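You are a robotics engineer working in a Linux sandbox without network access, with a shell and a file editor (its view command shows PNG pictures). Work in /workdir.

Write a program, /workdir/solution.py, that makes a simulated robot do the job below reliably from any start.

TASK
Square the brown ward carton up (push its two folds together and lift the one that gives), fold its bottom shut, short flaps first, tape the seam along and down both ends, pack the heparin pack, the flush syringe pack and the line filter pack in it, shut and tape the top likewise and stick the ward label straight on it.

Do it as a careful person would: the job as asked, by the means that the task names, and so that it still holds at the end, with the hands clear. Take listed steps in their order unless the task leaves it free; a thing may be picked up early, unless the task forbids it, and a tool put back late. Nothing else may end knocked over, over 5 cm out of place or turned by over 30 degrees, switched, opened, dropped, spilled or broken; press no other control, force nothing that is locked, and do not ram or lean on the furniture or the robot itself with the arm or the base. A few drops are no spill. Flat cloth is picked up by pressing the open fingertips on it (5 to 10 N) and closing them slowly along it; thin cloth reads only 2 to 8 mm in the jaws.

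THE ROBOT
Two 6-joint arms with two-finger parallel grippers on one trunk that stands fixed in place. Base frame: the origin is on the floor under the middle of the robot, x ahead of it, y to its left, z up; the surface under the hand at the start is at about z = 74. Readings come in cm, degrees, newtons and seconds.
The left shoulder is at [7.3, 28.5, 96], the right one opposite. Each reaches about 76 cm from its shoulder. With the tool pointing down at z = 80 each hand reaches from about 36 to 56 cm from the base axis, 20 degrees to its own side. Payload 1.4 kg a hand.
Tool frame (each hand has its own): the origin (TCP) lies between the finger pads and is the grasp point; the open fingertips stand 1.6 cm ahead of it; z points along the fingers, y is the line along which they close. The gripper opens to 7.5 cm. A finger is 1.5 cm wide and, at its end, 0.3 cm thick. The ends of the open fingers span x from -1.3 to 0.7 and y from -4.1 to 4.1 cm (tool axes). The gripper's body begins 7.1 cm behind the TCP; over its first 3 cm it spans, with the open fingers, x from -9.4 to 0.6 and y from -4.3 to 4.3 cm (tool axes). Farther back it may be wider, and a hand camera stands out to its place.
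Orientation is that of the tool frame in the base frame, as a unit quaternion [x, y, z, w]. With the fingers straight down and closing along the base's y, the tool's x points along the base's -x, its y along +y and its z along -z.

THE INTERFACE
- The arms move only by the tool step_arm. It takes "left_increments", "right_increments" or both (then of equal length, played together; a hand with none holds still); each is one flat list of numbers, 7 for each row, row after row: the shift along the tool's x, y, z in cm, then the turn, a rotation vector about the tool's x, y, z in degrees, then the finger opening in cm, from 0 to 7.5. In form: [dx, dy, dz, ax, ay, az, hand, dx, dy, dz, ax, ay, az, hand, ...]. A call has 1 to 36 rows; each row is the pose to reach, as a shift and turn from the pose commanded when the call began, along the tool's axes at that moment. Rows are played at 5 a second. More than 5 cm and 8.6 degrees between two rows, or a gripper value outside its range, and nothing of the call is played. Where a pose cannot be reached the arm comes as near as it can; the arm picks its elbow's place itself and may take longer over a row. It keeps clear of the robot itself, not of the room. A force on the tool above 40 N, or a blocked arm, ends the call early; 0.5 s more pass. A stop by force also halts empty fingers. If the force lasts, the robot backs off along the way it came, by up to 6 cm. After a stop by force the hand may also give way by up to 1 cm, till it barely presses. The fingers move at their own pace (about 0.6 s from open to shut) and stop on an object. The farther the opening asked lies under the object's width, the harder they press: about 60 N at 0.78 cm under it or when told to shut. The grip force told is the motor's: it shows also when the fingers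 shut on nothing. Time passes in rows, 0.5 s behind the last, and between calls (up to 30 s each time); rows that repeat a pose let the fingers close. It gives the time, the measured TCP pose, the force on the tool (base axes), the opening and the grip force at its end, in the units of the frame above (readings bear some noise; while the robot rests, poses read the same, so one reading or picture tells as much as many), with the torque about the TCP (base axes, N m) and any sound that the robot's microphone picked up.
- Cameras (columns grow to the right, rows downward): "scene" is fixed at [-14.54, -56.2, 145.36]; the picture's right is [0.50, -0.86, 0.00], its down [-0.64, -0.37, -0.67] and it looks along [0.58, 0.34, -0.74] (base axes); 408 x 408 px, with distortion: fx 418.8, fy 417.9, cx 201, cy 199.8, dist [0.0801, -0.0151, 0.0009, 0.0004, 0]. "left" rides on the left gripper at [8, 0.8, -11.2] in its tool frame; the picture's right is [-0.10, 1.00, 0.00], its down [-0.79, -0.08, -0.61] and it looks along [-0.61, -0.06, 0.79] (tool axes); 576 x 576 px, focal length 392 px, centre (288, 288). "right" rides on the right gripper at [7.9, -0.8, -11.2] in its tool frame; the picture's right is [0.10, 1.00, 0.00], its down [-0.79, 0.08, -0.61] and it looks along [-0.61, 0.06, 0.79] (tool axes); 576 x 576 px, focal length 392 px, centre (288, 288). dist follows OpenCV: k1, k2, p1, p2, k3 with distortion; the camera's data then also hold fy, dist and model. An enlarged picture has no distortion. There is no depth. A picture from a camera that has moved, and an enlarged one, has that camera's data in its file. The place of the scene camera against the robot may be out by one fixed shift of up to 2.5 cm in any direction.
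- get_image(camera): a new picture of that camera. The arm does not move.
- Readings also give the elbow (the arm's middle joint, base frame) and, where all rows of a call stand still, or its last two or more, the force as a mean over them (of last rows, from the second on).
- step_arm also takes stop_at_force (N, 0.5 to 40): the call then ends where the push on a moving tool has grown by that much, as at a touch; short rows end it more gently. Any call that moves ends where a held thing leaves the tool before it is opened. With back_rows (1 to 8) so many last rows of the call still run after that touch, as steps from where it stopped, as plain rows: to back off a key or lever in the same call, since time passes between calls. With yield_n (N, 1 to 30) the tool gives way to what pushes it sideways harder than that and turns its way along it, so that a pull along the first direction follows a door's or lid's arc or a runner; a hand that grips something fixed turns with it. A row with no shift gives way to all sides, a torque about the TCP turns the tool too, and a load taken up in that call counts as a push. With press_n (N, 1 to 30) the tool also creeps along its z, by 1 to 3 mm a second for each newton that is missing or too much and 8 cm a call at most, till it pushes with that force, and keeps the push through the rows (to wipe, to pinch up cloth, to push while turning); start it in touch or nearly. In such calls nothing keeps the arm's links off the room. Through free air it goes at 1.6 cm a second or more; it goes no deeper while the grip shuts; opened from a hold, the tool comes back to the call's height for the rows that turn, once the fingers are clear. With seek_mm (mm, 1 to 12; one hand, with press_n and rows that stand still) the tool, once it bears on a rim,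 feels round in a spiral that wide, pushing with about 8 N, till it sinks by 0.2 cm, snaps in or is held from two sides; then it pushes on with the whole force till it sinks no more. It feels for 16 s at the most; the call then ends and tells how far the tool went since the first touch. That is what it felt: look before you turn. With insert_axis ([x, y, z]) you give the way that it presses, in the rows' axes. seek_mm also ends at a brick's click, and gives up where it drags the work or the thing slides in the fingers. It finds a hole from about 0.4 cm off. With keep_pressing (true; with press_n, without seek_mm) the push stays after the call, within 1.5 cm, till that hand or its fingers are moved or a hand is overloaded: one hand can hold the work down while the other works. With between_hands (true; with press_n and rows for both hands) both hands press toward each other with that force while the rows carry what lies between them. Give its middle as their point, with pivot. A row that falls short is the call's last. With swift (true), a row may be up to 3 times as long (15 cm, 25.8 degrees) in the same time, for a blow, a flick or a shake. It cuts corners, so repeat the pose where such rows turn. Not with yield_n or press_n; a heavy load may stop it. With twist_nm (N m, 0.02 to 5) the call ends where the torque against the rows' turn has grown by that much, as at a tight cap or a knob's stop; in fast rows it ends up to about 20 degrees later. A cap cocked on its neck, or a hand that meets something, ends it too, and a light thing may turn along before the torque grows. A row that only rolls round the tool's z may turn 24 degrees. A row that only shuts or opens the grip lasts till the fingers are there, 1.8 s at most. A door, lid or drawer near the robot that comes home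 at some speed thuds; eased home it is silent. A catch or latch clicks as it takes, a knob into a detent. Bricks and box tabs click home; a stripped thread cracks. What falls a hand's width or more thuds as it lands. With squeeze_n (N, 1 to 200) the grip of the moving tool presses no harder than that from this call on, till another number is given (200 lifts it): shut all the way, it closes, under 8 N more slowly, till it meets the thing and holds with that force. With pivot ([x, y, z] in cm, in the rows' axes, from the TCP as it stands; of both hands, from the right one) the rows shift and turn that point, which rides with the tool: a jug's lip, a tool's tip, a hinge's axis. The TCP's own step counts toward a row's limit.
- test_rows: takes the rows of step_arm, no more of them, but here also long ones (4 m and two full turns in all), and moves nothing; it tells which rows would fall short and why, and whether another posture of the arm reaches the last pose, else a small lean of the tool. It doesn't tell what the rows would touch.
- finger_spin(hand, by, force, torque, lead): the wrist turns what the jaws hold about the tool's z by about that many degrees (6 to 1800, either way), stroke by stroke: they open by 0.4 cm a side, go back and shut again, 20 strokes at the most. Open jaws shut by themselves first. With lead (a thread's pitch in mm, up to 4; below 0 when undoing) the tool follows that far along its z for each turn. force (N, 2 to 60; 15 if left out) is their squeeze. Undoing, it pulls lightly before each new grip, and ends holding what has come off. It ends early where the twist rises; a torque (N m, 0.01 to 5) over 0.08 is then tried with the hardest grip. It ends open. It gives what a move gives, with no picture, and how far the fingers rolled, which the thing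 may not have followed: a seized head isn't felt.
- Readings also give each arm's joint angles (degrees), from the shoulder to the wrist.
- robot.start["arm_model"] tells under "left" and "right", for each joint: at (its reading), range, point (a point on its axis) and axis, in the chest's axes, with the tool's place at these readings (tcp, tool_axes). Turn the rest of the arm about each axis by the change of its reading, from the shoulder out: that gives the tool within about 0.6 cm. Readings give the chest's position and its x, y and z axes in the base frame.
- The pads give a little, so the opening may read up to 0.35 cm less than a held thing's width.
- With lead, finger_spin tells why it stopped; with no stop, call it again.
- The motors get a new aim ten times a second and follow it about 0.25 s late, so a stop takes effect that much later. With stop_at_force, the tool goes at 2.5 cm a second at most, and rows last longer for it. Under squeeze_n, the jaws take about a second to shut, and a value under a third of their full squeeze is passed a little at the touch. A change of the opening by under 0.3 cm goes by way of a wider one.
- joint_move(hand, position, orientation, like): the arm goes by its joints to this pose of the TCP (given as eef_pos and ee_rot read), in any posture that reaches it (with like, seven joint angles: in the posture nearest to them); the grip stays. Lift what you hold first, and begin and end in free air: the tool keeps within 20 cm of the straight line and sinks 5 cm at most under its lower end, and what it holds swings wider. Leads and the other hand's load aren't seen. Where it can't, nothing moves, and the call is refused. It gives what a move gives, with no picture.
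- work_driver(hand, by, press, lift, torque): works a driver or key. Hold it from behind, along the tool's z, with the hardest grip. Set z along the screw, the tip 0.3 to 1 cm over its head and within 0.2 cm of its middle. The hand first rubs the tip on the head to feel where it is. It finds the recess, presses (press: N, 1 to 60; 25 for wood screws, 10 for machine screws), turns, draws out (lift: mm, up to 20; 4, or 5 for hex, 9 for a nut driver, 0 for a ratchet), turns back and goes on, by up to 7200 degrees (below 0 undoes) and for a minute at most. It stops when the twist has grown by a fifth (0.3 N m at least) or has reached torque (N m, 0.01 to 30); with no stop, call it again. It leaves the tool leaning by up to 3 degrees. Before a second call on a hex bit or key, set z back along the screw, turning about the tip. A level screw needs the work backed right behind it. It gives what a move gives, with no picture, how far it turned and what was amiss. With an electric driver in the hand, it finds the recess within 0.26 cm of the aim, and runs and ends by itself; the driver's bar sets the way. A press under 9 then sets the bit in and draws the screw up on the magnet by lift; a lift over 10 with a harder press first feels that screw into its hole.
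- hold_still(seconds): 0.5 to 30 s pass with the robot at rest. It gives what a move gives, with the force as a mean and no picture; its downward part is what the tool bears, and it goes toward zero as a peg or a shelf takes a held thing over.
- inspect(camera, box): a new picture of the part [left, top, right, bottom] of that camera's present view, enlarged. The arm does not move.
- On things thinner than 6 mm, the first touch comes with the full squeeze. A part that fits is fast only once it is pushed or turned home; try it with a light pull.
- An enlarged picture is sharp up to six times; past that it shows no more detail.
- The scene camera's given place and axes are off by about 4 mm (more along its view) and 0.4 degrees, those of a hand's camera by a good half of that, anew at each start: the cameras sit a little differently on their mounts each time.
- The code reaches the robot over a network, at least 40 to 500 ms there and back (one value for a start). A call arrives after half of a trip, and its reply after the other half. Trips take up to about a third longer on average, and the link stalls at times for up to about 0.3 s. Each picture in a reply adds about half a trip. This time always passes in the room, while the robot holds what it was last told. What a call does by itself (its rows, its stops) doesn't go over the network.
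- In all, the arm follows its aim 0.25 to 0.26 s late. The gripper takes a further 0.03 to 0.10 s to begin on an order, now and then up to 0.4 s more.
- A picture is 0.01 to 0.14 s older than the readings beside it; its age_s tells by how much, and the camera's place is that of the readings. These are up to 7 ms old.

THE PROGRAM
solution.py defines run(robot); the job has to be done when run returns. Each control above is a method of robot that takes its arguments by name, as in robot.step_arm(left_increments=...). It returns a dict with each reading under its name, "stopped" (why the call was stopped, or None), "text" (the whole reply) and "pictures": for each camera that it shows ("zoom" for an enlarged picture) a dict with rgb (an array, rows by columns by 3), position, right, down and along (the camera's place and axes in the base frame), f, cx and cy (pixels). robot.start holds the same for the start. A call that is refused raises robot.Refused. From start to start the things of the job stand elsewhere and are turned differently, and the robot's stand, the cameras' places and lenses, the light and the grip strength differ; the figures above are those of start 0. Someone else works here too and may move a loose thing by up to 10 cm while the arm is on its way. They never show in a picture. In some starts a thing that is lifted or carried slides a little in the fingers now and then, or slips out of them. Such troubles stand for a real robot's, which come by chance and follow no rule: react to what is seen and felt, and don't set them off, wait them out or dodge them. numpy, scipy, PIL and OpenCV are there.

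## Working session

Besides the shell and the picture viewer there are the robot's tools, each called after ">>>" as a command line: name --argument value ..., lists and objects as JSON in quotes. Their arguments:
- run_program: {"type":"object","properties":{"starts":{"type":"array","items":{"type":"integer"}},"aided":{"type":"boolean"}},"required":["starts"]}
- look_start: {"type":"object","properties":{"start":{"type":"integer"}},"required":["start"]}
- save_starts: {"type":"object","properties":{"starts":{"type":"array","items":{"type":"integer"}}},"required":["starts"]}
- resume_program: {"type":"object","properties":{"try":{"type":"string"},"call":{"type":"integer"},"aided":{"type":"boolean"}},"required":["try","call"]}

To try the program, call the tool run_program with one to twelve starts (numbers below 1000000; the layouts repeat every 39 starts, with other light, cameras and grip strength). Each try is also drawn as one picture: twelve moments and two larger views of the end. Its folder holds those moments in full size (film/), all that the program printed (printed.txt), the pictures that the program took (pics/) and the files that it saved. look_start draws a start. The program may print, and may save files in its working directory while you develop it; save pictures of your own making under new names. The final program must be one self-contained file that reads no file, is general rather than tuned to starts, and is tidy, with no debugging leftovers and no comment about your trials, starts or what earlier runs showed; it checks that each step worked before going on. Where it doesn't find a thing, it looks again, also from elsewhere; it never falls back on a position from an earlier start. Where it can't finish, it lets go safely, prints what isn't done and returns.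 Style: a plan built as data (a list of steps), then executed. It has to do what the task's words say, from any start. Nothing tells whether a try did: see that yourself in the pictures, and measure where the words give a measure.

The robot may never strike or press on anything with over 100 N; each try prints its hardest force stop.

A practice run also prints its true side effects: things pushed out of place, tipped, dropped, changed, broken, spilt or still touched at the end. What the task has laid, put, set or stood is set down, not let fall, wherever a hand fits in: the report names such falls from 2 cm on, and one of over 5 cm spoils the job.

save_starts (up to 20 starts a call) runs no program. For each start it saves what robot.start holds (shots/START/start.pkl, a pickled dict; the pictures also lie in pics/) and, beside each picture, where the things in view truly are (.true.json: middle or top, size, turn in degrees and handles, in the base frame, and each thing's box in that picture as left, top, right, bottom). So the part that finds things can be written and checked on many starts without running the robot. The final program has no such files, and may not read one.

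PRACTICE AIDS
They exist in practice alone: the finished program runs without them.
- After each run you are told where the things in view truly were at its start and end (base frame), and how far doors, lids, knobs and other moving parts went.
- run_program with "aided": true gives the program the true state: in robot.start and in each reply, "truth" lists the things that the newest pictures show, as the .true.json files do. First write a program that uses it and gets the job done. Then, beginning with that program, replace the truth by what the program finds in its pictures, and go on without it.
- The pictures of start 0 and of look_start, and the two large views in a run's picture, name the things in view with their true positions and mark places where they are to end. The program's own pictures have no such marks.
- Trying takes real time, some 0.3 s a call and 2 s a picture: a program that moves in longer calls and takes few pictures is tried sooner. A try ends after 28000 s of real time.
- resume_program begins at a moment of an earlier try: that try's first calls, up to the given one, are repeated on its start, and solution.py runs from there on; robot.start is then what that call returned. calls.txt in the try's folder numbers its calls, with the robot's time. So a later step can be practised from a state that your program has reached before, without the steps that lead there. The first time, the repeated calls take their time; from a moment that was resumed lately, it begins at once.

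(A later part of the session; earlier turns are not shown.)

```bash
cd /workdir; ls; ls src dev tmp; wc -l src/* dev/*.py; cat src/a_geometry.py
```

```text
__pycache__
dev
pics
runs
shots
solution.py
src
start0
tmp
dev:
base.py
build.sh
dry.py
e1.py
e2.py
e3.py
e4.py
e5.py
e6.py
e7.py
e8.py
e9.py
f1.py
f2.py
f3.py
f4.py
f5.py
f6.py
f7.py
f8.py
fold.py
fold2.py
fold3.py
g1.py
g2.py
g3.py
gun.py
kin.py
kin0.py
lab.py
mk.sh
s1.py
s2.py
s3.py
s4.py
t1.py
t2.py
t3.py
t4.py
twist.py

src:
a_geometry.py
b_driver.py
c_room.py

tmp:
draw.py
gunreach.py
last.sh
lay.pkl
lay.py
m.png
m2.png
m3.png
mont.py
p.sh
plan.py
pre.py
r1.py
rect.py
self.py
  194 src/a_geometry.py
  115 src/b_driver.py
   97 src/c_room.py
  155 dev/base.py
   37 dev/dry.py
   21 dev/e1.py
   18 dev/e2.py
   39 dev/e3.py
   42 dev/e4.py
   43 dev/e5.py
   21 dev/e6.py
   20 dev/e7.py
   21 dev/e8.py
   15 dev/e9.py
   41 dev/f1.py
   21 dev/f2.py
   17 dev/f3.py
   21 dev/f4.py
   24 dev/f5.py
    4 dev/f6.py
    7 dev/f7.py
    6 dev/f8.py
   24 dev/fold.py
   11 dev/fold2.py
   16 dev/fold3.py
   26 dev/g1.py
   19 dev/g2.py
   16 dev/g3.py
   46 dev/gun.py
   54 dev/kin.py
   20 dev/kin0.py
   94 dev/lab.py
   34 dev/s1.py
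   34 dev/s2.py
   19 dev/s3.py
   18 dev/s4.py
   10 dev/t1.py
   15 dev/t2.py
   16 dev/t3.py
   15 dev/t4.py
   23 dev/twist.py
 1489 total
import cv2
import numpy as np
from scipy import ndimage
from scipy.optimize import least_squares

# ---------------------------------------------------------------- geometry (cm, degrees, newtons)

X, Y, Z = np.eye(3)
ZERO = np.zeros(3)
TABLE = 74.0


def unit(v):
    v = np.asarray(v, float)
    return v / np.linalg.norm(v)


def cross(a, b):
    return np.array([a[1] * b[2] - a[2] * b[1], a[2] * b[0] - a[0] * b[2], a[0] * b[1] - a[1] * b[0]])


def sin(deg):
    return np.sin(np.radians(deg))


def cos(deg):
    return np.cos(np.radians(deg))


def wrap(deg, period=360):
    return (deg + period / 2) % period - period / 2


def bearing(v):
    return np.degrees(np.arctan2(v[1], v[0]))


def heading(azimuth, elevation=0):
    return np.array([cos(azimuth) * cos(elevation), sin(azimuth) * cos(elevation), sin(elevation)])


def turn(vector):
    """Rotation matrix of a rotation vector."""
    return cv2.Rodrigues(np.radians(np.asarray(vector, float)))[0]


def turn_vector(R):
    return np.degrees(cv2.Rodrigues(np.ascontiguousarray(R))[0].ravel())


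def axes(z, x=None, y=None):
    """A frame with this z axis, and its x or y axis as near as can be to the given one."""
    z = unit(z)
    if x is None:
        x = cross(y, z)
    x = unit(x - z * np.dot(x, z))
    return np.column_stack([x, cross(z, x), z])


class Pose:
    def __init__(self, p=ZERO, R=np.eye(3)):
        self.p, self.R = np.array(p, float), np.array(R, float)

    def __matmul__(self, other):
        return Pose(self.at(other.p), self.R @ other.R)

    def __add__(self, shift):
        return Pose(self.p + shift, self.R)

    def __sub__(self, shift):
        return Pose(self.p - shift, self.R)

    def at(self, *points):
        """Local points in the outer frame."""
        return np.asarray(points[0] if len(points) == 1 else points, float) @ self.R.T + self.p

    def local(self, points):
        return (np.asarray(points, float) - self.p) @ self.R

    def inverse(self):
        return Pose(-self.p @ self.R, self.R.T)

    def turned(self, vector, about):
        R = turn(vector)
        return Pose(about + R @ (self.p - about), R @ self.R)

    def toward(self, other, share):
        return Pose(self.p + (other.p - self.p) * share, self.R @ turn(turn_vector(self.R.T @ other.R) * share))

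    def gap(self, other):
        return np.linalg.norm(other.p - self.p), np.linalg.norm(turn_vector(self.R.T @ other.R))

    @property
    def yaw(self):
        return bearing(self.R[:, 0])


def level(x, y, z, yaw):
    return Pose([x, y, z], turn(Z * yaw))


def placing(point, R, at):
    """The pose with axes R whose local point 'at' lies on the given point."""
    return Pose(point - R @ at, R)


# ---------------------------------------------------------------- the arms

SIDE = {'left': 1, 'right': -1}
OTHER = {'left': 'right', 'right': 'left'}
LIMITS = np.array([[-148, 173], [-88, 118], [2, 175], [-88, 88], [2, 178], [-118, 118]], float)
STIFFNESS = np.array([400, 400, 300, 14, 14, 10.0])
FLANGE = np.array([[0, 0, 1], [0, 1, 0], [-1, 0, 0]], float)
OPEN = 7.5
TIP = np.array([-0.3, 0, 1.6])


def shoulder(hand):
    return np.array([6, 30 * SIDE[hand], 96.0])


def forward(hand, q):
    """The tool's pose, and the places of shoulder, elbow and both wrist joints."""
    s = SIDE[hand]
    R = turn(Z * -s * q[0])
    joints = [shoulder(hand) + R @ [2, 0, 0]]
    for angle, link in ((q[1], [0, 0, 26.4]), (q[2] - 90, [24.5, 0, 6]), (q[3], [7.4, 0, 0])):
        R = R @ turn(Y * angle)
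        joints.append(joints[-1] + R @ link)
    R = R @ turn(Z * s * (q[4] - 90)) @ turn(X * -s * q[5])
    return Pose(joints[-1] + R @ [16.63, 0, -4.4], R @ FLANGE), joints


def inverse(hand, pose):
    """Joint angles for a pose, and how many degrees they keep from their ends (below 0: out of reach)."""
    s, upper, fore = SIDE[hand], 26.4, 25.22
    w = pose.at(-4.4, 0, -16.63) - shoulder(hand)
    azimuth = bearing(w)
    R = turn(Z * -azimuth) @ pose.R @ FLANGE.T
    yaw = np.degrees(np.arcsin(np.clip(R[1, 0], -1, 1)))
    pitch = (bearing([R[0, 0], -R[2, 0]]) + 90) % 360 - 90
    R = turn(Z * -yaw) @ turn(Y * -pitch) @ R
    out, up = np.hypot(w[0], w[1]) - 2 - 7.4 * cos(pitch), w[2] + 7.4 * sin(pitch)
    span = np.hypot(out, up)
    bend = np.degrees(np.arccos(np.clip((span ** 2 - upper ** 2 - fore ** 2) / (2 * upper * fore), -1, 1)))
    lean = bearing([up, out]) - bearing([upper + fore * cos(bend), fore * sin(bend)])
    q = np.array([-s * azimuth, lean, bend + 13.76, pitch - lean - bend + 76.24, 90 + s * yaw, -s * bearing(R[1:, 1])])
    return q, min((q - LIMITS[:, 0]).min(), (LIMITS[:, 1] - q).min(), 8 * (upper + fore - span))


def jacobian(hand, q):
    """Shift and turn of the tool for one degree of each joint."""
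    here = forward(hand, q)[0]
    moved = [forward(hand, q + step)[0] for step in np.eye(6) * 0.05]
    return np.array([np.r_[m.p - here.p, turn_vector(m.R @ here.R.T)] for m in moved]).T / 0.05


def pushing(hand, pose, force, at=TIP, twist=ZERO):
    """The pose to command so that the soft arm, standing at 'pose', pushes with this force at a point of the tool."""
    q = inverse(hand, pose)[0]
    torque = jacobian(hand, q).T @ np.r_[np.asarray(force) * 0.573, cross(pose.R @ at, force) * 0.01 + twist]
    return forward(hand, q + np.degrees(torque / STIFFNESS))[0]


def hand_balls(opening):
    """Balls (x, y, z, radius) in the tool frame that fill fingers, gripper and camera."""
    finger = [(-0.3, 0.15, 1.4, 0.2), (0.2, 0.3, 0, 0.4), (-1.2, 0.3, 0, 0.4), (0.1, 0.5, -2.7, 0.5), (-3, 0.6, -1.8, 0.6),
              (-5.2, 0.5, -3.2, 0.5), (-3, 1, -4, 1), (0, 0.6, -5.6, 0.6), (-8.8, 0.6, -6, 0.6), (-4.4, 1.1, -5.6, 1.2)]
    balls = [(x, s * (opening / 2 + y), z, r) for x, y, z, r in finger for s in (1, -1)]
    balls += [(x, y, -8.6, 1.6) for x in (-7.9, -4.4, -0.9) for y in (-2.8, 0, 2.8)]
    return np.array(balls + [(-4.4, 0, -12.5, 3.3), (2, 0, -11.8, 1.2), (5, 0, -11.8, 1.2), (8.6, 0, -12, 2.3)])


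def arm_balls(hand, pose, opening):
    """Balls in the base frame that fill the hand and the arm from its elbow on."""
    balls = hand_balls(opening)
    _, elbow, pitch, yaw = forward(hand, inverse(hand, pose)[0])[1]
    links = [(*yaw, 3.9), (*pitch, 4)] + [(*(pitch + (elbow - pitch) * share), 3.5) for share in (0.25, 0.5, 0.75, 1)]
    return np.vstack([np.column_stack([pose.at(balls[:, :3]), balls[:, 3]]), links])


class Box:
    def __init__(self, pose, size):
        self.pose, self.size = pose, np.array(size, float)

    def distance(self, balls):
        beyond = np.abs(self.pose.local(balls[:, :3])) - self.size / 2
        return (np.linalg.norm(np.maximum(beyond, 0), axis=1) + np.minimum(beyond.max(axis=1), 0) - balls[:, 3]).min()


TRUNK = {'crossbar': Box(Pose([4.25, 0, 81.7]), (26.5, 88, 8.5)),
         'mast': Box(Pose([-3, 0, 120]), (10, 10, 80)),
         'left base': Box(Pose([6, 30, 91]), (12, 12, 16)),
         'right base': Box(Pose([6, -30, 91]), (12, 12, 16))}
```

```bash
cd /workdir; cat src/b_driver.py src/c_room.py
```

```text
# ---------------------------------------------------------------- moving the arms

class Trouble(Exception):
    """A step did not go as planned."""


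class Arms:
    """Plays paths of (pose, opening) on the robot and keeps track of what was commanded."""

    def __init__(self, robot):
        self.robot = robot
        self.reading = robot.start
        self.command = {hand: self.pose(hand) for hand in SIDE}
        self.opening = {hand: min(OPEN, self.width(hand) + 0.1) for hand in SIDE}

    def joints(self, hand):
        return np.delete(self.reading[hand + '_joint angles'], 2)

    def pose(self, hand):
        return Pose(self.reading[hand + '_eef_pos'], forward(hand, self.joints(hand))[0].R)

    def width(self, hand):
        return self.reading[hand + '_gripper_width']

    def force(self, hand):
        return np.array(self.reading.get(hand + '_mean force', self.reading[hand + '_ft_force']))

    def call(self, name, **arguments):
        reply = getattr(self.robot, name)(**arguments)
        if 'left_eef_pos' in reply:
            self.reading = reply
        return reply

    def refined(self, paths):
        """The paths at equal length, in steps that one row can take."""
        fine, last = {hand: [] for hand in paths}, dict(self.command)
        for k in range(max(map(len, paths.values()))):
            step = {hand: path[min(k, len(path) - 1)] for hand, path in paths.items()}
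            count = 1 + int(max((np.array(last[hand].gap(pose)) / (4.8, 8.3)).max() for hand, (pose, _) in step.items()))
            for hand, (pose, opening) in step.items():
                fine[hand] += [(last[hand].toward(pose, (n + 1) / count), opening) for n in range(count)]
                last[hand] = pose
        return fine

    def play(self, paths, **options):
        """Plays one path for each named hand, together. Returns True if it was stopped by a touch that was asked for."""
        paths = self.refined(paths)
        for first in range(0, max(map(len, paths.values())), 36):
            rows, ends = {}, {}
            for hand, path in paths.items():
                part = path[first:first + 36]
                start = self.command[hand]
                rows[hand + '_increments'] = [round(float(number), 4) for pose, opening in part for number in
                                              (*start.local(pose.p), *turn_vector(start.R.T @ pose.R), opening)]
                ends[hand] = part[-1]
            reply = self.call('step_arm', **rows, **options)
            for hand, (pose, opening) in ends.items():
                self.command[hand], self.opening[hand] = pose, opening
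            short = [line for line in reply['text'].splitlines() if 'out of reach' in line]
            if reply['stopped'] or short:
                for hand in paths:
                    if reply['stopped'] or any(line.startswith(hand) for line in short):
                        self.command[hand] = self.pose(hand)
                if short or 'stop_at_force' not in options:
                    raise Trouble(reply['stopped'] or short[0])
                return True
        return False

    def line(self, hand, *goals, opening=None, speed=3.0, spin=7.0, rows=1):
        """A path of straight pieces from the commanded pose through the goals."""
        path, start = [], self.command[hand]
        opening = self.opening[hand] if opening is None else opening
        for goal in goals:
            length, angle = start.gap(goal)
            count = int(np.ceil(max(rows, length / speed, angle / spin)))
            path += [(start.toward(goal, (k + 1) / count), opening) for k in range(count)]
            start = goal
        return path

    def swing(self, hand, *goals, opening=None):
        """A path through the goals along which the joints turn evenly."""
        path, start = [], self.command[hand]
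        opening = self.opening[hand] if opening is None else opening
        for goal in goals:
            q0, q1 = inverse(hand, start)[0], inverse(hand, goal)[0]
            count = 1
            while True:
                poses = [start] + [forward(hand, q0 + (q1 - q0) * k / count)[0] for k in range(1, count)] + [goal]
                worst = max(max(a.gap(b)[0] / 4.2, a.gap(b)[1] / 7.8) for a, b in zip(poses, poses[1:]))
                if worst <= 1:
                    break
                if count > 150:
                    raise Trouble('no smooth way for the %s hand' % hand)
                count = int(np.ceil(count * worst))
            path += [(pose, opening) for pose in poses[1:]]
            start = goal
        return path

    def move(self, hand, *goals, opening=None, speed=3.0, spin=7.0, rows=1, **options):
        return self.play({hand: self.line(hand, *goals, opening=opening, speed=speed, spin=spin, rows=rows)}, **options)

    def grip(self, hand, opening, squeeze=200):
        self.play({hand: [(self.command[hand], opening)] * 4}, squeeze_n=squeeze)
        return self.width(hand)

    def settle(self, hand, goal, within=0.1, tries=3):
        """Takes out what the soft joints lag behind the goal."""
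        for _ in range(tries):
            now = self.pose(hand)
            length, angle = now.gap(goal)
            if length < within and angle < 10 * within:
                break
            self.move(hand, Pose(self.command[hand].p + goal.p - now.p, goal.R @ now.R.T @ self.command[hand].R))


# ---------------------------------------------------------------- keeping clear of things

def pointing(azimuth, pitch, roll=0):
    """Tool axes for fingers that point this far below the horizon; without roll the camera hangs under them."""
    return axes(heading(azimuth, -pitch), x=heading(azimuth, -pitch - 90)) @ turn(Z * roll)


def radial(hand, point):
    return bearing(point - shoulder(hand))


def between(one, other):
    return (np.linalg.norm(one[:, None, :3] - other[None, :, :3], axis=2) - one[:, None, 3] - other[None, :, 3]).min()


class Mover(Arms):
    """Chooses postures and ways that keep clear of the boxes in self.things."""

    def __init__(self, robot):
        super().__init__(robot)
        self.things = {}
        self.load = {hand: np.zeros((0, 4)) for hand in SIDE}

    def balls(self, hand, pose, opening):
        load = self.load[hand]
        return np.vstack([arm_balls(hand, pose, opening), np.column_stack([pose.at(load[:, :3]), load[:, 3]])])

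    def room(self, hand, poses, opening=None, skip=(), other=None, floor=-99):
        """The least clearance (cm) of the arm at these poses, and what limits it. Five degrees of a joint count as 1 cm."""
        opening = self.opening[hand] if opening is None else opening
        least = min((inverse(hand, pose)[1] / 5, 'reach') for pose in poses)
        if least[0] <= floor:
            return least
        boxes = {name: box for name, box in {**TRUNK, **self.things}.items() if not any(word in name for word in skip)}
        if other is None:
            other = self.balls(OTHER[hand], self.command[OTHER[hand]], self.opening[OTHER[hand]])
        for pose in poses:
            balls = self.balls(hand, pose, opening)
            gaps = [(box.distance(balls), name) for name, box in boxes.items()]
            if 'table' not in skip:
                gaps.append(((balls[:, 2] - balls[:, 3]).min() - TABLE, 'table'))
            if 'arm' not in skip:
                gaps.append((between(balls, other) - 2, 'arm'))
            least = min(least, *gaps)
            if least[0] <= floor:
                break
        return least

    def choose(self, hand, choices, poses, enough=2.5, **options):
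        """Of (cost, choice) pairs the choice whose poses have the most room for their cost."""
        best, score = None, -np.inf
        for cost, choice in sorted(choices, key=lambda pair: pair[0]):
            if enough - cost <= score:
                break
            room, limit = self.room(hand, poses(choice), floor=score + cost, **options)
            if min(room, enough) - cost > score:
                best, score = (choice, room, limit), min(room, enough) - cost
        return best

    def route(self, hand, goal, opening=None, skip=()):
        """A path to the goal that keeps clear of everything."""
        start = self.command[hand]
        wide = max(self.opening[hand], self.opening[hand] if opening is None else opening)
        want = min(2.5, self.room(hand, [start, goal], wide, skip)[0] - 0.3)

        def raised(pose, up, back):
            return pose + (Z * up - pose.R[:, 2] * back)

        lifts = [(0, 0), (5, 0), (0, 6), (6, 6), (12, 0), (12, 8), (20, 6)]
        ways = [(sum(a) + sum(b), [raised(p, *lift) for p, lift in ((start, a), (goal, b)) if any(lift)]) for a in lifts for b in lifts]
        ways = [way for _, way in sorted(ways, key=lambda pair: pair[0])]
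        middle = (inverse(hand, start)[0] + inverse(hand, goal)[0]) / 2
        spread = np.random.default_rng(0).normal(size=(150, 6)) * [20, 25, 25, 25, 20, 30]
        for k, q in enumerate(np.clip(middle + spread, LIMITS[:, 0] + 15, LIMITS[:, 1] - 15)):
            way = ways[k % 25]
            ways.append(way[:1] + [forward(hand, q)[0]] + way[1:])
        best, score = None, -np.inf
        for way in ways:
            if way and self.room(hand, way, wide, skip, floor=max(score, 0))[0] <= max(score, 0):
                continue
            try:
                path = self.swing(hand, *way, goal, opening=opening)
            except Trouble:
                continue
            room = self.room(hand, [pose for pose, _ in path], wide, skip, floor=score)[0]
            if room > score:
                best, score = path, room
            if room >= want:
                break
        if score < min(want, 0.5):
            raise Trouble('no free way for the %s hand' % hand)
        return best

    def travel(self, hand, goal, opening=None, skip=()):
        self.play({hand: self.route(hand, goal, opening, skip)})
```

```bash
cd /workdir; for f in dev/lab.py dev/dry.py dev/mk.sh dev/s2.py dev/s3.py dev/s4.py dev/fold.py dev/fold2.py dev/f3.py; do echo "#### $f"; cat $f; done
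```

```text
#### dev/lab.py


# ---- laboratory helpers
import pickle
np.set_printoptions(precision=2, suppress=True, linewidth=170)
az = heading
KNOWN = ['t:', 'chest', 'stops so far', 'stopped in'] + [h + k for h in SIDE for k in ('_eef', '_ee_rot', '_ft_', '_gripper_w', '_finger_f', '_joint a', '_elbow', '_mean f', ' joints allow')]
class Lab(Mover):
    def __init__(self, robot):
        self.T = {}; self.n = 0; self.note(robot.start); Mover.__init__(self, robot)
    def note(self, r):
        self.fresh = []
        for t in r.get('truth') or []:
            k = t['name'].replace('brown ward carton ', ''); self.T[k] = t; self.fresh.append(k)
    def call(self, name, **kw):
        self.n += 1; r = Arms.call(self, name, **kw); self.note(r)
        if name not in ('get_image', 'inspect'):
            extra = [l[:150] for l in r['text'].split('\n') if not any(l.startswith(p) for p in KNOWN)]
            if extra: print('  !', self.n, extra)
        return r
    def pic(self, c): return self.call('get_image', camera=c)['pictures'][c]
    def zoom(self, c, box): return self.call('inspect', camera=c, box=[int(b) for b in box])['pictures']['zoom']
    def state(self, *tag, only=''):
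        T = self.T; c = T.get('brown ward carton', {}) if 'brown ward carton' in self.fresh else {}
        print(f'#{self.n}', *tag, *([c['centre'], c['yaw'], c['tilt']] if c else []), ' '.join(f"{''.join(w[0] for w in k.split())}={t['now']:.0f}" for k, t in sorted(T.items()) if 'now' in t and k in self.fresh and k != 'back wall' and (abs(t['now']) > .5)))
    def flat(self):
        t = self.T['inside']; u = az(t['yaw'] + 180); v = cross(Z, u); C = np.array(t['top']) - 4.7 * v; C[2] = 74
        return (lambda s, t, z=0: C + u * (11 - s) + v * t + Z * z), u, v
    def clear(self, h, pose, opening=OPEN, skip=()):
        B = arm_balls(h, pose, opening); W = dict(TRUNK)
        for k, t in self.T.items():
            if 'size' in t and 'centre' in t and 'carton' != k[-6:] and not any(s in k for s in skip): W[k] = Box(level(*t['centre'], t['yaw']), t['size'])
        d = {k: w.distance(B) for k, w in W.items()}; d['reach'] = inverse(h, pose)[1] / 5
        k = min(d, key=d.get); return round(d[k], 1), k
    def go(self, **goals):
        for h, g in goals.items():
            c = self.clear(h, g[0], g[1])
            if c[0] < .5: print('tight', h, c)
        self.play({h: self.swing(h, g[0], opening=g[1]) for h, g in goals.items()})
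def best(h, p, z, y):
    return max([axes(z, y=s * np.asarray(y)) for s in (1, -1)], key=lambda R: inverse(h, Pose(p, R))[1])
def run(robot):
    b = Lab(robot)
    try: trial(b)
    except Trouble as e: print('TROUBLE', b.n, str(e)[:200])
def cam_mount(h):
    s=SIDE[h]; al=unit([-.61,-.06*s,.79]); r=unit([-.10*s,1,0]); return Pose([8,.8*s,-11.2],axes(al,x=r))
def eye_pose(b,h,target,dist,azs,els,skip=()):
    bestp=None
    for a in azs:
      for e in els:
        d=heading(a,-e)
        for r in range(0,360,20):
            C=Pose(np.asarray(target)-d*dist,axes(d,x=cross(d,Z))@turn(Z*r)); P=C@cam_mount(h).inverse()
            m=min(inverse(h,P)[1]/5,4); q=inverse(h,P)[0]
            if m<=0: continue
            B=arm_balls(h,P,7.5); O=arm_balls(OTHER[h],b.command[OTHER[h]],7.5)
            m=min(m,b.clear(h,P,skip=skip)[0],(B[:,2]-B[:,3]).min()-76,(np.linalg.norm(B[:,None,:3]-O[None,:,:3],axis=2)-B[:,None,3]-O[None,:,3]).min()-2)-abs(q[5])*.003
            if bestp is None or m>bestp[0]: bestp=(m,P,a,e,r)
    if bestp[0]<1: print('eye tight',bestp[0],bestp[2:])
    return bestp[1]
def project(p,P):
    d=np.asarray(P,float)-p['position'];z=d@p['along']
    return np.stack([p['cx']+p['f']*(d@p['right'])/z,p['cy']+p['f']*(d@p['down'])/z],-1)
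def zoom_at(b,h,P,size):
    C=b.pose(h)@cam_mount(h); l=C.local(P); c=288+392*l[:2]/l[2]; r=392*size/2/l[2]; c=np.clip(c,r,576-r)
    return b.zoom(h,[*(c-r),*(c+r)])
def szoom(b,P,size):
    p=b.robot.start['pictures'].get('scene') or b.pic('scene'); b.robot.start['pictures']['scene']=p
    c=project(p,P); r=p['f']*size/2/((np.asarray(P)-p['position'])@p['along']); c=np.clip(c,r,408-r)
    return b.zoom('scene',[*(c-r),*(c+r)])
def boxframe(b,end='bottom'):
    """upper rim frame from the truth: x toward the left wall"""
    T=b.T; pts=[];E1=[]
    for k,sg in (('left',1),('right',-1)):
        n=f'{k} {end} flap'
        if n in b.seen: pts.append((np.array(T[n]['pivot']),11*sg,0))
    for k,sg in (('front',1),('back',-1)):
        n=f'{k} {end} flap'
        if n in b.seen: pts.append((np.array(T[n]['pivot'])-Z*.4,0,7.5*sg*(1 if end=='bottom' else -1)))
    if len(pts)<2: print('few points',b.seen)
    r=least_squares(lambda x:np.concatenate([level(*x).at(a,c,0)-p for p,a,c in pts]),[*pts[0][0],120])
    return level(*r.x)
def look(b,*cams):
    b.seen=set()
    for c in cams or ('scene','left','right'): b.pic(c); b.seen|=set(b.fresh)
    b.fresh=list(b.seen)
def carton_things(B,short=0,long=0):
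    th={'carton body':Box(B@Pose(-Z*(B.p[2]-74)/2),(22.4,15.4,B.p[2]-74+.8))}
    for name,yaw,dist,w,ang in (('near',0,11,14.4,short),('far',180,11,14.4,short),('right',90,7.5,21.6,long),('left',-90,7.5,21.6,long)):
        th[f'carton {name} flap']=Box(B@level(0,0,0,yaw)@Pose([dist,0,.2],turn(Y*-ang))@Pose(Z*3.8),(.4,w,7.6))
    return th
def others(b):
    return {k:Box(level(*t['centre'],t['yaw']),t['size']) for k,t in b.T.items() if 'size' in t and 'centre' in t and 'carton' != k[-6:] and 'leaflet' not in k}
#### dev/dry.py
"""kinematic dry run of solution.py: python3 dev/dry.py START"""
import sys,pickle,json,glob,io,contextlib
ns={}; exec(open('/workdir/solution.py').read(),ns); globals().update(ns)
class Fake:
    class Refused(Exception): pass
    def __init__(s,n):
        s.start=pickle.load(open(f'/workdir/shots/{n}/start.pkl','rb'))
        s.truth=[t for f in glob.glob(f'/workdir/shots/{n}/pics/*.true.json') for t in json.load(open(f))['things']]
        s.start['truth']=s.truth; s.n=0; s.msgs=[]
        s.P={h:forward(h,np.delete(s.start[h+'_joint angles'],2))[0] for h in SIDE}; s.g={h:7.5 for h in SIDE}
        s.W=dict(TRUNK); s.W['table']=Box(Pose([40,0,69]),(200,200,9))
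        for t in s.truth:
            if 'size' in t and 'centre' in t and t['name']!='brown ward carton' and 'leaflet' not in t['name']: s.W[t['name']]=Box(level(*t['centre'],t['yaw']),t['size'])
    def reply(s):
        r={'text':'t: 0','stopped':None,'truth':s.truth,'pictures':dict(s.start['pictures'],zoom=s.start['pictures']['left'])}
        for h in SIDE: r.update({h+'_eef_pos':s.P[h].p,h+'_joint angles':np.insert(inverse(h,s.P[h])[0],2,0),h+'_gripper_width':s.g[h],h+'_ft_force':np.zeros(3),h+'_ft_torque':np.zeros(3)})
        return r
    def step_arm(s,**k):
        s.n+=1; rows={h:np.reshape(k[h+'_increments'],(-1,7)) for h in SIDE if h+'_increments' in k}; P0=dict(s.P); worst={}
        for i in range(len(next(iter(rows.values())))):
            for h,r in rows.items():
                P=P0[h]@Pose(r[i,:3],turn(r[i,3:6])); d,a=P.gap(s.P[h]); s.P[h]=P; s.g[h]=r[i,6]
                c={'reach':inverse(h,P)[1]/5,'row':min(5-d,8.6-a)}
                B=arm_balls(h,P,r[i,6]); c.update({n:w.distance(B) for n,w in s.W.items()})
                O=arm_balls(OTHER[h],s.P[OTHER[h]],s.g[OTHER[h]])
                c['other arm']=(np.linalg.norm(B[:,None,:3]-O[None,:,:3],axis=2)-B[:,None,3]-O[None,:,3]).min()-1
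                for n,v in c.items():
                    if v<min(0,worst.get((h,n),0)): worst[h,n]=v
        if worst: s.msgs.append(f'call {s.n}: '+', '.join(f'{h[0]} {n} {v:.1f}' for (h,n),v in worst.items()))
        return s.reply()
    def other(s,**k): s.n+=1; return s.reply()
    get_image=inspect=hold_still=other
f=Fake(int(sys.argv[1]))
import os
if os.environ.get('PRE'): exec(os.environ['PRE'])
with contextlib.redirect_stdout(io.StringIO() if len(sys.argv)<3 else sys.stdout): run(f)
print('\n'.join(f.msgs[:25]) or 'dry run clean',f.n,'calls')
#### dev/mk.sh
#!/bin/bash
cd /workdir; cat src/a_geometry.py src/b_driver.py src/c_room.py dev/lab.py "$@" > solution.py; python3 -m py_compile solution.py
#### dev/s2.py
SP=11.5; SK=8; PI=48
def trial(b):
    at,u,v=b.flat()
    a0=bearing(-v)-SK; d=az(a0); R=axes(az(a0,-PI),x=az(a0+90)); A=np.array([-.3,-3.75,1.6])
    tip=lambda: b.pose('left').at(A)
    P=at(SP,14.1); G=lambda P: placing(P,R,A)
    S=at(22,-5,1); RP=axes(-Z,x=v)
    b.go(left=(G(P+Z*12),7.5),right=(placing(S+Z*10,RP,TIP),7.5))
    b.move('right',placing(S+Z*1,RP,TIP),speed=2); b.move('right',pushing('right',placing(S,RP,TIP),-Z*12),rows=3)
    b.move('left',G(P+Z*1.2),speed=2)
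    b.move('left',G(P-Z*.5),rows=5); z0=tip()[2]; print(z0,b.force('left'))
    b.move('left',G(P+Z*1.5))
    P[2]=z0+.38; b.settle('left',G(P),.05); off=b.command['left'].p-b.pose('left').p
    b.move('left',b.command['left']-v*2.2,speed=.5); b.pic('left'); b.state(tip()-P,b.force('left'))
    H=P-v*8.8
    for ph,r in ((8,6.5),(20,6),(35,5.2),(48,4.4)):
        b.move('left',G(H+r*(v*cos(ph)+Z*sin(ph)))+off,speed=.4); b.pic('left'); b.state(ph,b.force('left'))
    p0=b.command['left']
    b.play({'left':[(p0-R[:,1]*3.6*k/8,7.5*(1-k/8)) for k in range(1,9)]},squeeze_n=20)
    b.move('left',b.command['left'],rows=4,squeeze_n=200);b.pic('left');b.state('pinched',b.width('left'))
    if b.width('left')<.1 and hasattr(b.robot,'joint_move'): return
    b.move('right',b.command['right']+(Z*14-u*12),opening=0)
    FL=Pose([15-SP,5.3,0],turn(X*25)); GR=FL@Pose([0,6,0],axes(az(-90-SK),x=X))    # tool in the left wall's frame
    W0=placing(np.array([44,-6,104.]),turn(Z*50)@turn(X*10),GR.p)
    b.move('left',b.command['left']+Z*8,speed=1.5); b.pic('left'); b.state('up')
    b.move('left',W0@GR,speed=2); b.pic('left'); b.pic('scene'); b.state('air',b.reading['left_ft_torque'])
    print(b.T['left wall']['centre'],W0.at(7.5,0,0),b.T['back wall']['centre'],W0.at(-11,0,0))
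    S=W0.at(-18,3,0); RR=axes(az(30,-50),x=-Z)
    b.go(right=(placing(S+Z*6,RR,TIP),0)); b.move('right',placing(S,RR,TIP),speed=1.5); b.pic('right')
    for th in (20,45,70,90,110):
        b.move('left',(W0@Pose(ZERO,turn(Y*th)))@GR,spin=5); b.pic('scene'); b.state(th,b.reading['left_ft_torque'],b.force('right'))
    b.pic('left');b.pic('right')
    b.move('left',(W0@Pose(ZERO,turn(Y*75)))@GR,spin=5); b.move('right',b.command['right']+Z*4-W0.R[:,0]*8); b.pic('scene'); b.pic('left'); b.state('relaxed')
    b.call('hold_still',seconds=15); b.pic('left'); b.state('15 s')
#### dev/s3.py
SP=11.5; SK=8
def trial(b):
    b.opening['left']=0; b.opening['right']=0
    FL=Pose([15-SP,5.3,0],turn(X*25)); GR=FL@Pose([0,6,0],axes(az(-90-SK),x=X))
    W0=placing(np.array([44,-6,104.]),turn(Z*50)@turn(X*10),GR.p)
    b.move('left',(W0@Pose(ZERO,turn(Y*103)))@GR,spin=5); b.pic('scene'); b.state('over')
    b.move('left',(W0@Pose(ZERO,turn(Y*70)))@GR,spin=5); b.move('right',b.command['right']+Z*4-W0.R[:,0]*8); b.pic('scene'); b.state('relaxed')
    b.travel('right',Pose([25,-48,100],pointing(-30,70)))
    e1=az(120); e2=cross(Z,e1); C=np.array([44,-24,74.])
    W=Pose(C+11*e1-7.5*e2+Z*12.6,np.column_stack([e2,Z,e1]))
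    GR=Pose([15-SP,5.3,0],turn(X*26))@Pose([0,6.8,0],axes(az(-90-SK),x=X))
    print(inverse('left',W@GR),inverse('left',W@GR+Z*4))
    b.move('left',W@GR+(Z*4+e1*4),speed=2,spin=5); b.pic('scene'); b.pic('left'); b.state('hang',b.T['left wall']['centre'],W.at(7.5,0,0))
    b.move('left',W@GR+Z*1,speed=1); b.pic('scene'); b.state('low',b.T['left wall']['centre'],b.force('left'))
    b.move('left',W@GR-Z*.5,speed=1); b.pic('scene'); b.state('down',b.T['left wall']['centre'],b.force('left'))
    for o in (1,1.6,2.5,4): b.move('left',b.command['left'],opening=o,rows=2)
    b.move('left',b.command['left']@Pose(-Z*6)); b.pic('scene'); b.pic('left'); b.pic('right'); b.state('free')
    for k,t in b.T.items():
        if 'wall' in k or 'flap' in k: print(k,t['centre'],t['pivot'],t['axis'])
#### dev/s4.py
SP=11.5; SK=8
def trial(b):
    b.opening['left']=0; b.opening['right']=0
    FL=Pose([15-SP,5.3,0],turn(X*25)); GR0=FL@Pose([0,6,0],axes(az(-90-SK),x=X))
    W0=placing(np.array([44,-6,104.]),turn(Z*50)@turn(X*10),GR0.p)
    GR=Pose([15-SP,5.3,0],turn(X*3))@Pose([0,6.6,0],axes(az(-90-SK),x=X))
    W1=b.command['left']@GR.inverse()@Pose(ZERO,turn(Y*-95)); r0=b.command['right']
    e1=az(130); e2=cross(Z,e1); C=np.array([42,-16,80.])
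    HANG=Pose(C+11*e1-7.5*e2+Z*12.6,np.column_stack([e2,Z,e1]))@Pose([15-SP,5.3,0],turn(X*26))@Pose([0,6.8,0],axes(az(-90-SK),x=X))
    roll=lambda th:(W1@Pose(ZERO,turn(Y*th)))@GR
    for th,dwell in ((115,0),(115,10),(135,0),(155,0)):
        b.move('left',roll(th),spin=5)
        if dwell: b.call('hold_still',seconds=dwell)
        b.pic('scene'); b.state('over',th,b.reading['left_ft_torque'])
        b.move('left',roll(75),spin=5); b.move('right',r0+Z*6-W0.R[:,0]*16); b.pic('scene'); b.state('relaxed')
        b.move('left',roll(75).toward(HANG,.5)+Z*6,speed=2,spin=5); b.pic('scene'); b.state('half')
        b.move('left',HANG,speed=2,spin=5); b.pic('scene'); b.state('hang')
        b.move('left',roll(75).toward(HANG,.5)+Z*6,roll(60),speed=2,spin=5); b.move('right',r0+Z*3,r0)
#### dev/fold.py
SP=11.5; SK=8
def arc(B,yaw,dist,along,r,ph):
    return (B@level(0,0,0,yaw)@Pose([dist,along,0 if dist>9 else .4],turn(Y*-ph))).at(.4,0,r)
def foldpair(b,B,spec,top,skip,dwell):
    paths={}; oth=np.array([[0,0,0,0.]])
    for h,(yaw,dist,r,als) in spec.items():
        n=-(B@level(0,0,0,yaw)).R[:,0]; ra=radial(h,B.p); ch=[]
        for a in range(-60,76,15):
          for p in range(25,86,10):
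            for ro in range(-90,91,30):
              for al in als:
                R=pointing(ra+a*-SIDE[h],p,ro); lean=R[:,2]@n
                if lean>-.45: ch.append((abs(lean-.45)*2+abs(ro)*.004+abs(al)*.1,(R,al,a,p,ro)))
        ps=lambda c,phs=(-20,45,90,top):[placing(arc(B,yaw,dist,c[1],r,ph),c[0],TIP) for ph in phs]
        c,room,why=b.choose(h,ch,ps,opening=0,skip=skip,other=oth,enough=1.5); print(h,c[1:],round(room,1),why)
        oth=np.vstack([arm_balls(h,p,0) for p in ps(c)[2:]])
        paths[h]=ps(c,np.arange(-24,top+1,4))
    for h in paths: b.travel(h,paths[h][0],0)
    for h in paths: b.settle(h,paths[h][0],.2,1)
    n=len(next(iter(paths.values())))
    for i,j in ((0,13),(13,22),(22,n)):
        b.play({h:[(p,0) for p in paths[h][i:j]] for h in paths}); look(b,'scene'); b.state(j*4-28,b.force('left'),b.force('right'))
    b.call('hold_still',seconds=dwell); look(b); b.state('dwelt')
    b.play({h:[(p,0) for p in paths[h][:8:-3]]+[(paths[h][9]+Z*k,0) for k in (2,3)] for h in paths}); look(b); b.state('off')
#### dev/fold2.py
def crease2(b,B,tops):
    paths={}; oth=np.array([[0,0,0,0.]])
    for h,yaw in (('left',0),('right',180)):
        ch=[(abs(p-70)*.01+abs(al)*.1,(pointing(radial(h,B.p)+a,p,ro),al,a,p,ro)) for a in range(-60,61,15) for p in (55,62,70,80,90) for ro in range(-105,106,15) for al in (-2,0,2)]
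        ps=lambda c,phs=(60,100,140):[placing(arc(B,yaw,11,c[1],5.6,ph),c[0],TIP) for ph in phs]
        b.things['rim']=Box(B@level(0,0,0,yaw)@Pose([11,0,-5]),(.4,15,10.4))
        c,room,why=b.choose(h,ch,ps,opening=0,skip=('body','near','far'),other=oth,enough=1.2); print(c[1:],round(room,1),why); b.things.pop('rim')
        oth=np.vstack([arm_balls(h,p,0) for p in ps(c)]); paths[h]=ps(c,np.linspace(55,tops[h],18))
    for h in paths: b.travel(h,paths[h][0],0)
    b.play({h:[(p,0) for p in paths[h]+paths[h][-1:]*3] for h in paths}); look(b,'left','right'); b.state('crease',b.force('left'),b.force('right'))
    b.play({h:[(p,0) for p in paths[h][::-2]+[paths[h][0]@Pose(-Z*2)]] for h in paths})
#### dev/f3.py
def crease(b,B,yaw,top,dwell,h='right'):
    ch=[(abs(p-80)*.02+abs(al)*.1,(pointing(radial(h,B.p)+a,p,ro),al,a,p,ro)) for a in range(-60,61,20) for p in (60,70,80,90) for ro in range(-90,91,30) for al in (-2,0,2)]
    ps=lambda c,phs=(60,100,top):[placing(arc(B,yaw,11,c[1],6,ph),c[0],TIP) for ph in phs]
    b.things['rim']=Box(B@level(0,0,0,yaw)@Pose([11,0,-5]),(.4,15,10.4))
    c,room,why=b.choose(h,ch,ps,opening=0,skip=('body','near','far'),enough=1.5); print(c[1:],round(room,1),why); b.things.pop('rim')
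    P=ps(c,range(55,top+1,5)); b.travel(h,P[0],0)
    b.play({h:[(p,0) for p in P[:-4]]}); look(b,'scene',h); b.state(top-20,b.force(h))
    b.play({h:[(p,0) for p in P[-4:]]}); b.call('hold_still',seconds=dwell); look(b,'scene',h); b.state(top,b.force(h))
    b.play({h:[(p,0) for p in P[::-2]]+[(P[0]+Z*3,0)]}); look(b,'scene',h); b.state('off')
def trial(b):
    b.opening['left']=0; b.opening['right']=0
    look(b); B=boxframe(b); print(B.p,B.yaw); b.things={**others(b),**carton_things(B,70)}
    b.travel('left',Pose([30,10,102],pointing(-30,60)),skip=('carton',))
    crease(b,B,180,155,1); crease(b,B,0,145,5)
    look(b); B=boxframe(b); print(B.p,B.yaw)
    foldpair(b,B,{'left':(-90,7.5,5.3,(8,)),'right':(90,7.5,5.3,(-6,))},88,('carton body','left flap','right flap','near','far'),3)
    B=boxframe(b); print(B.p,B.yaw)
```

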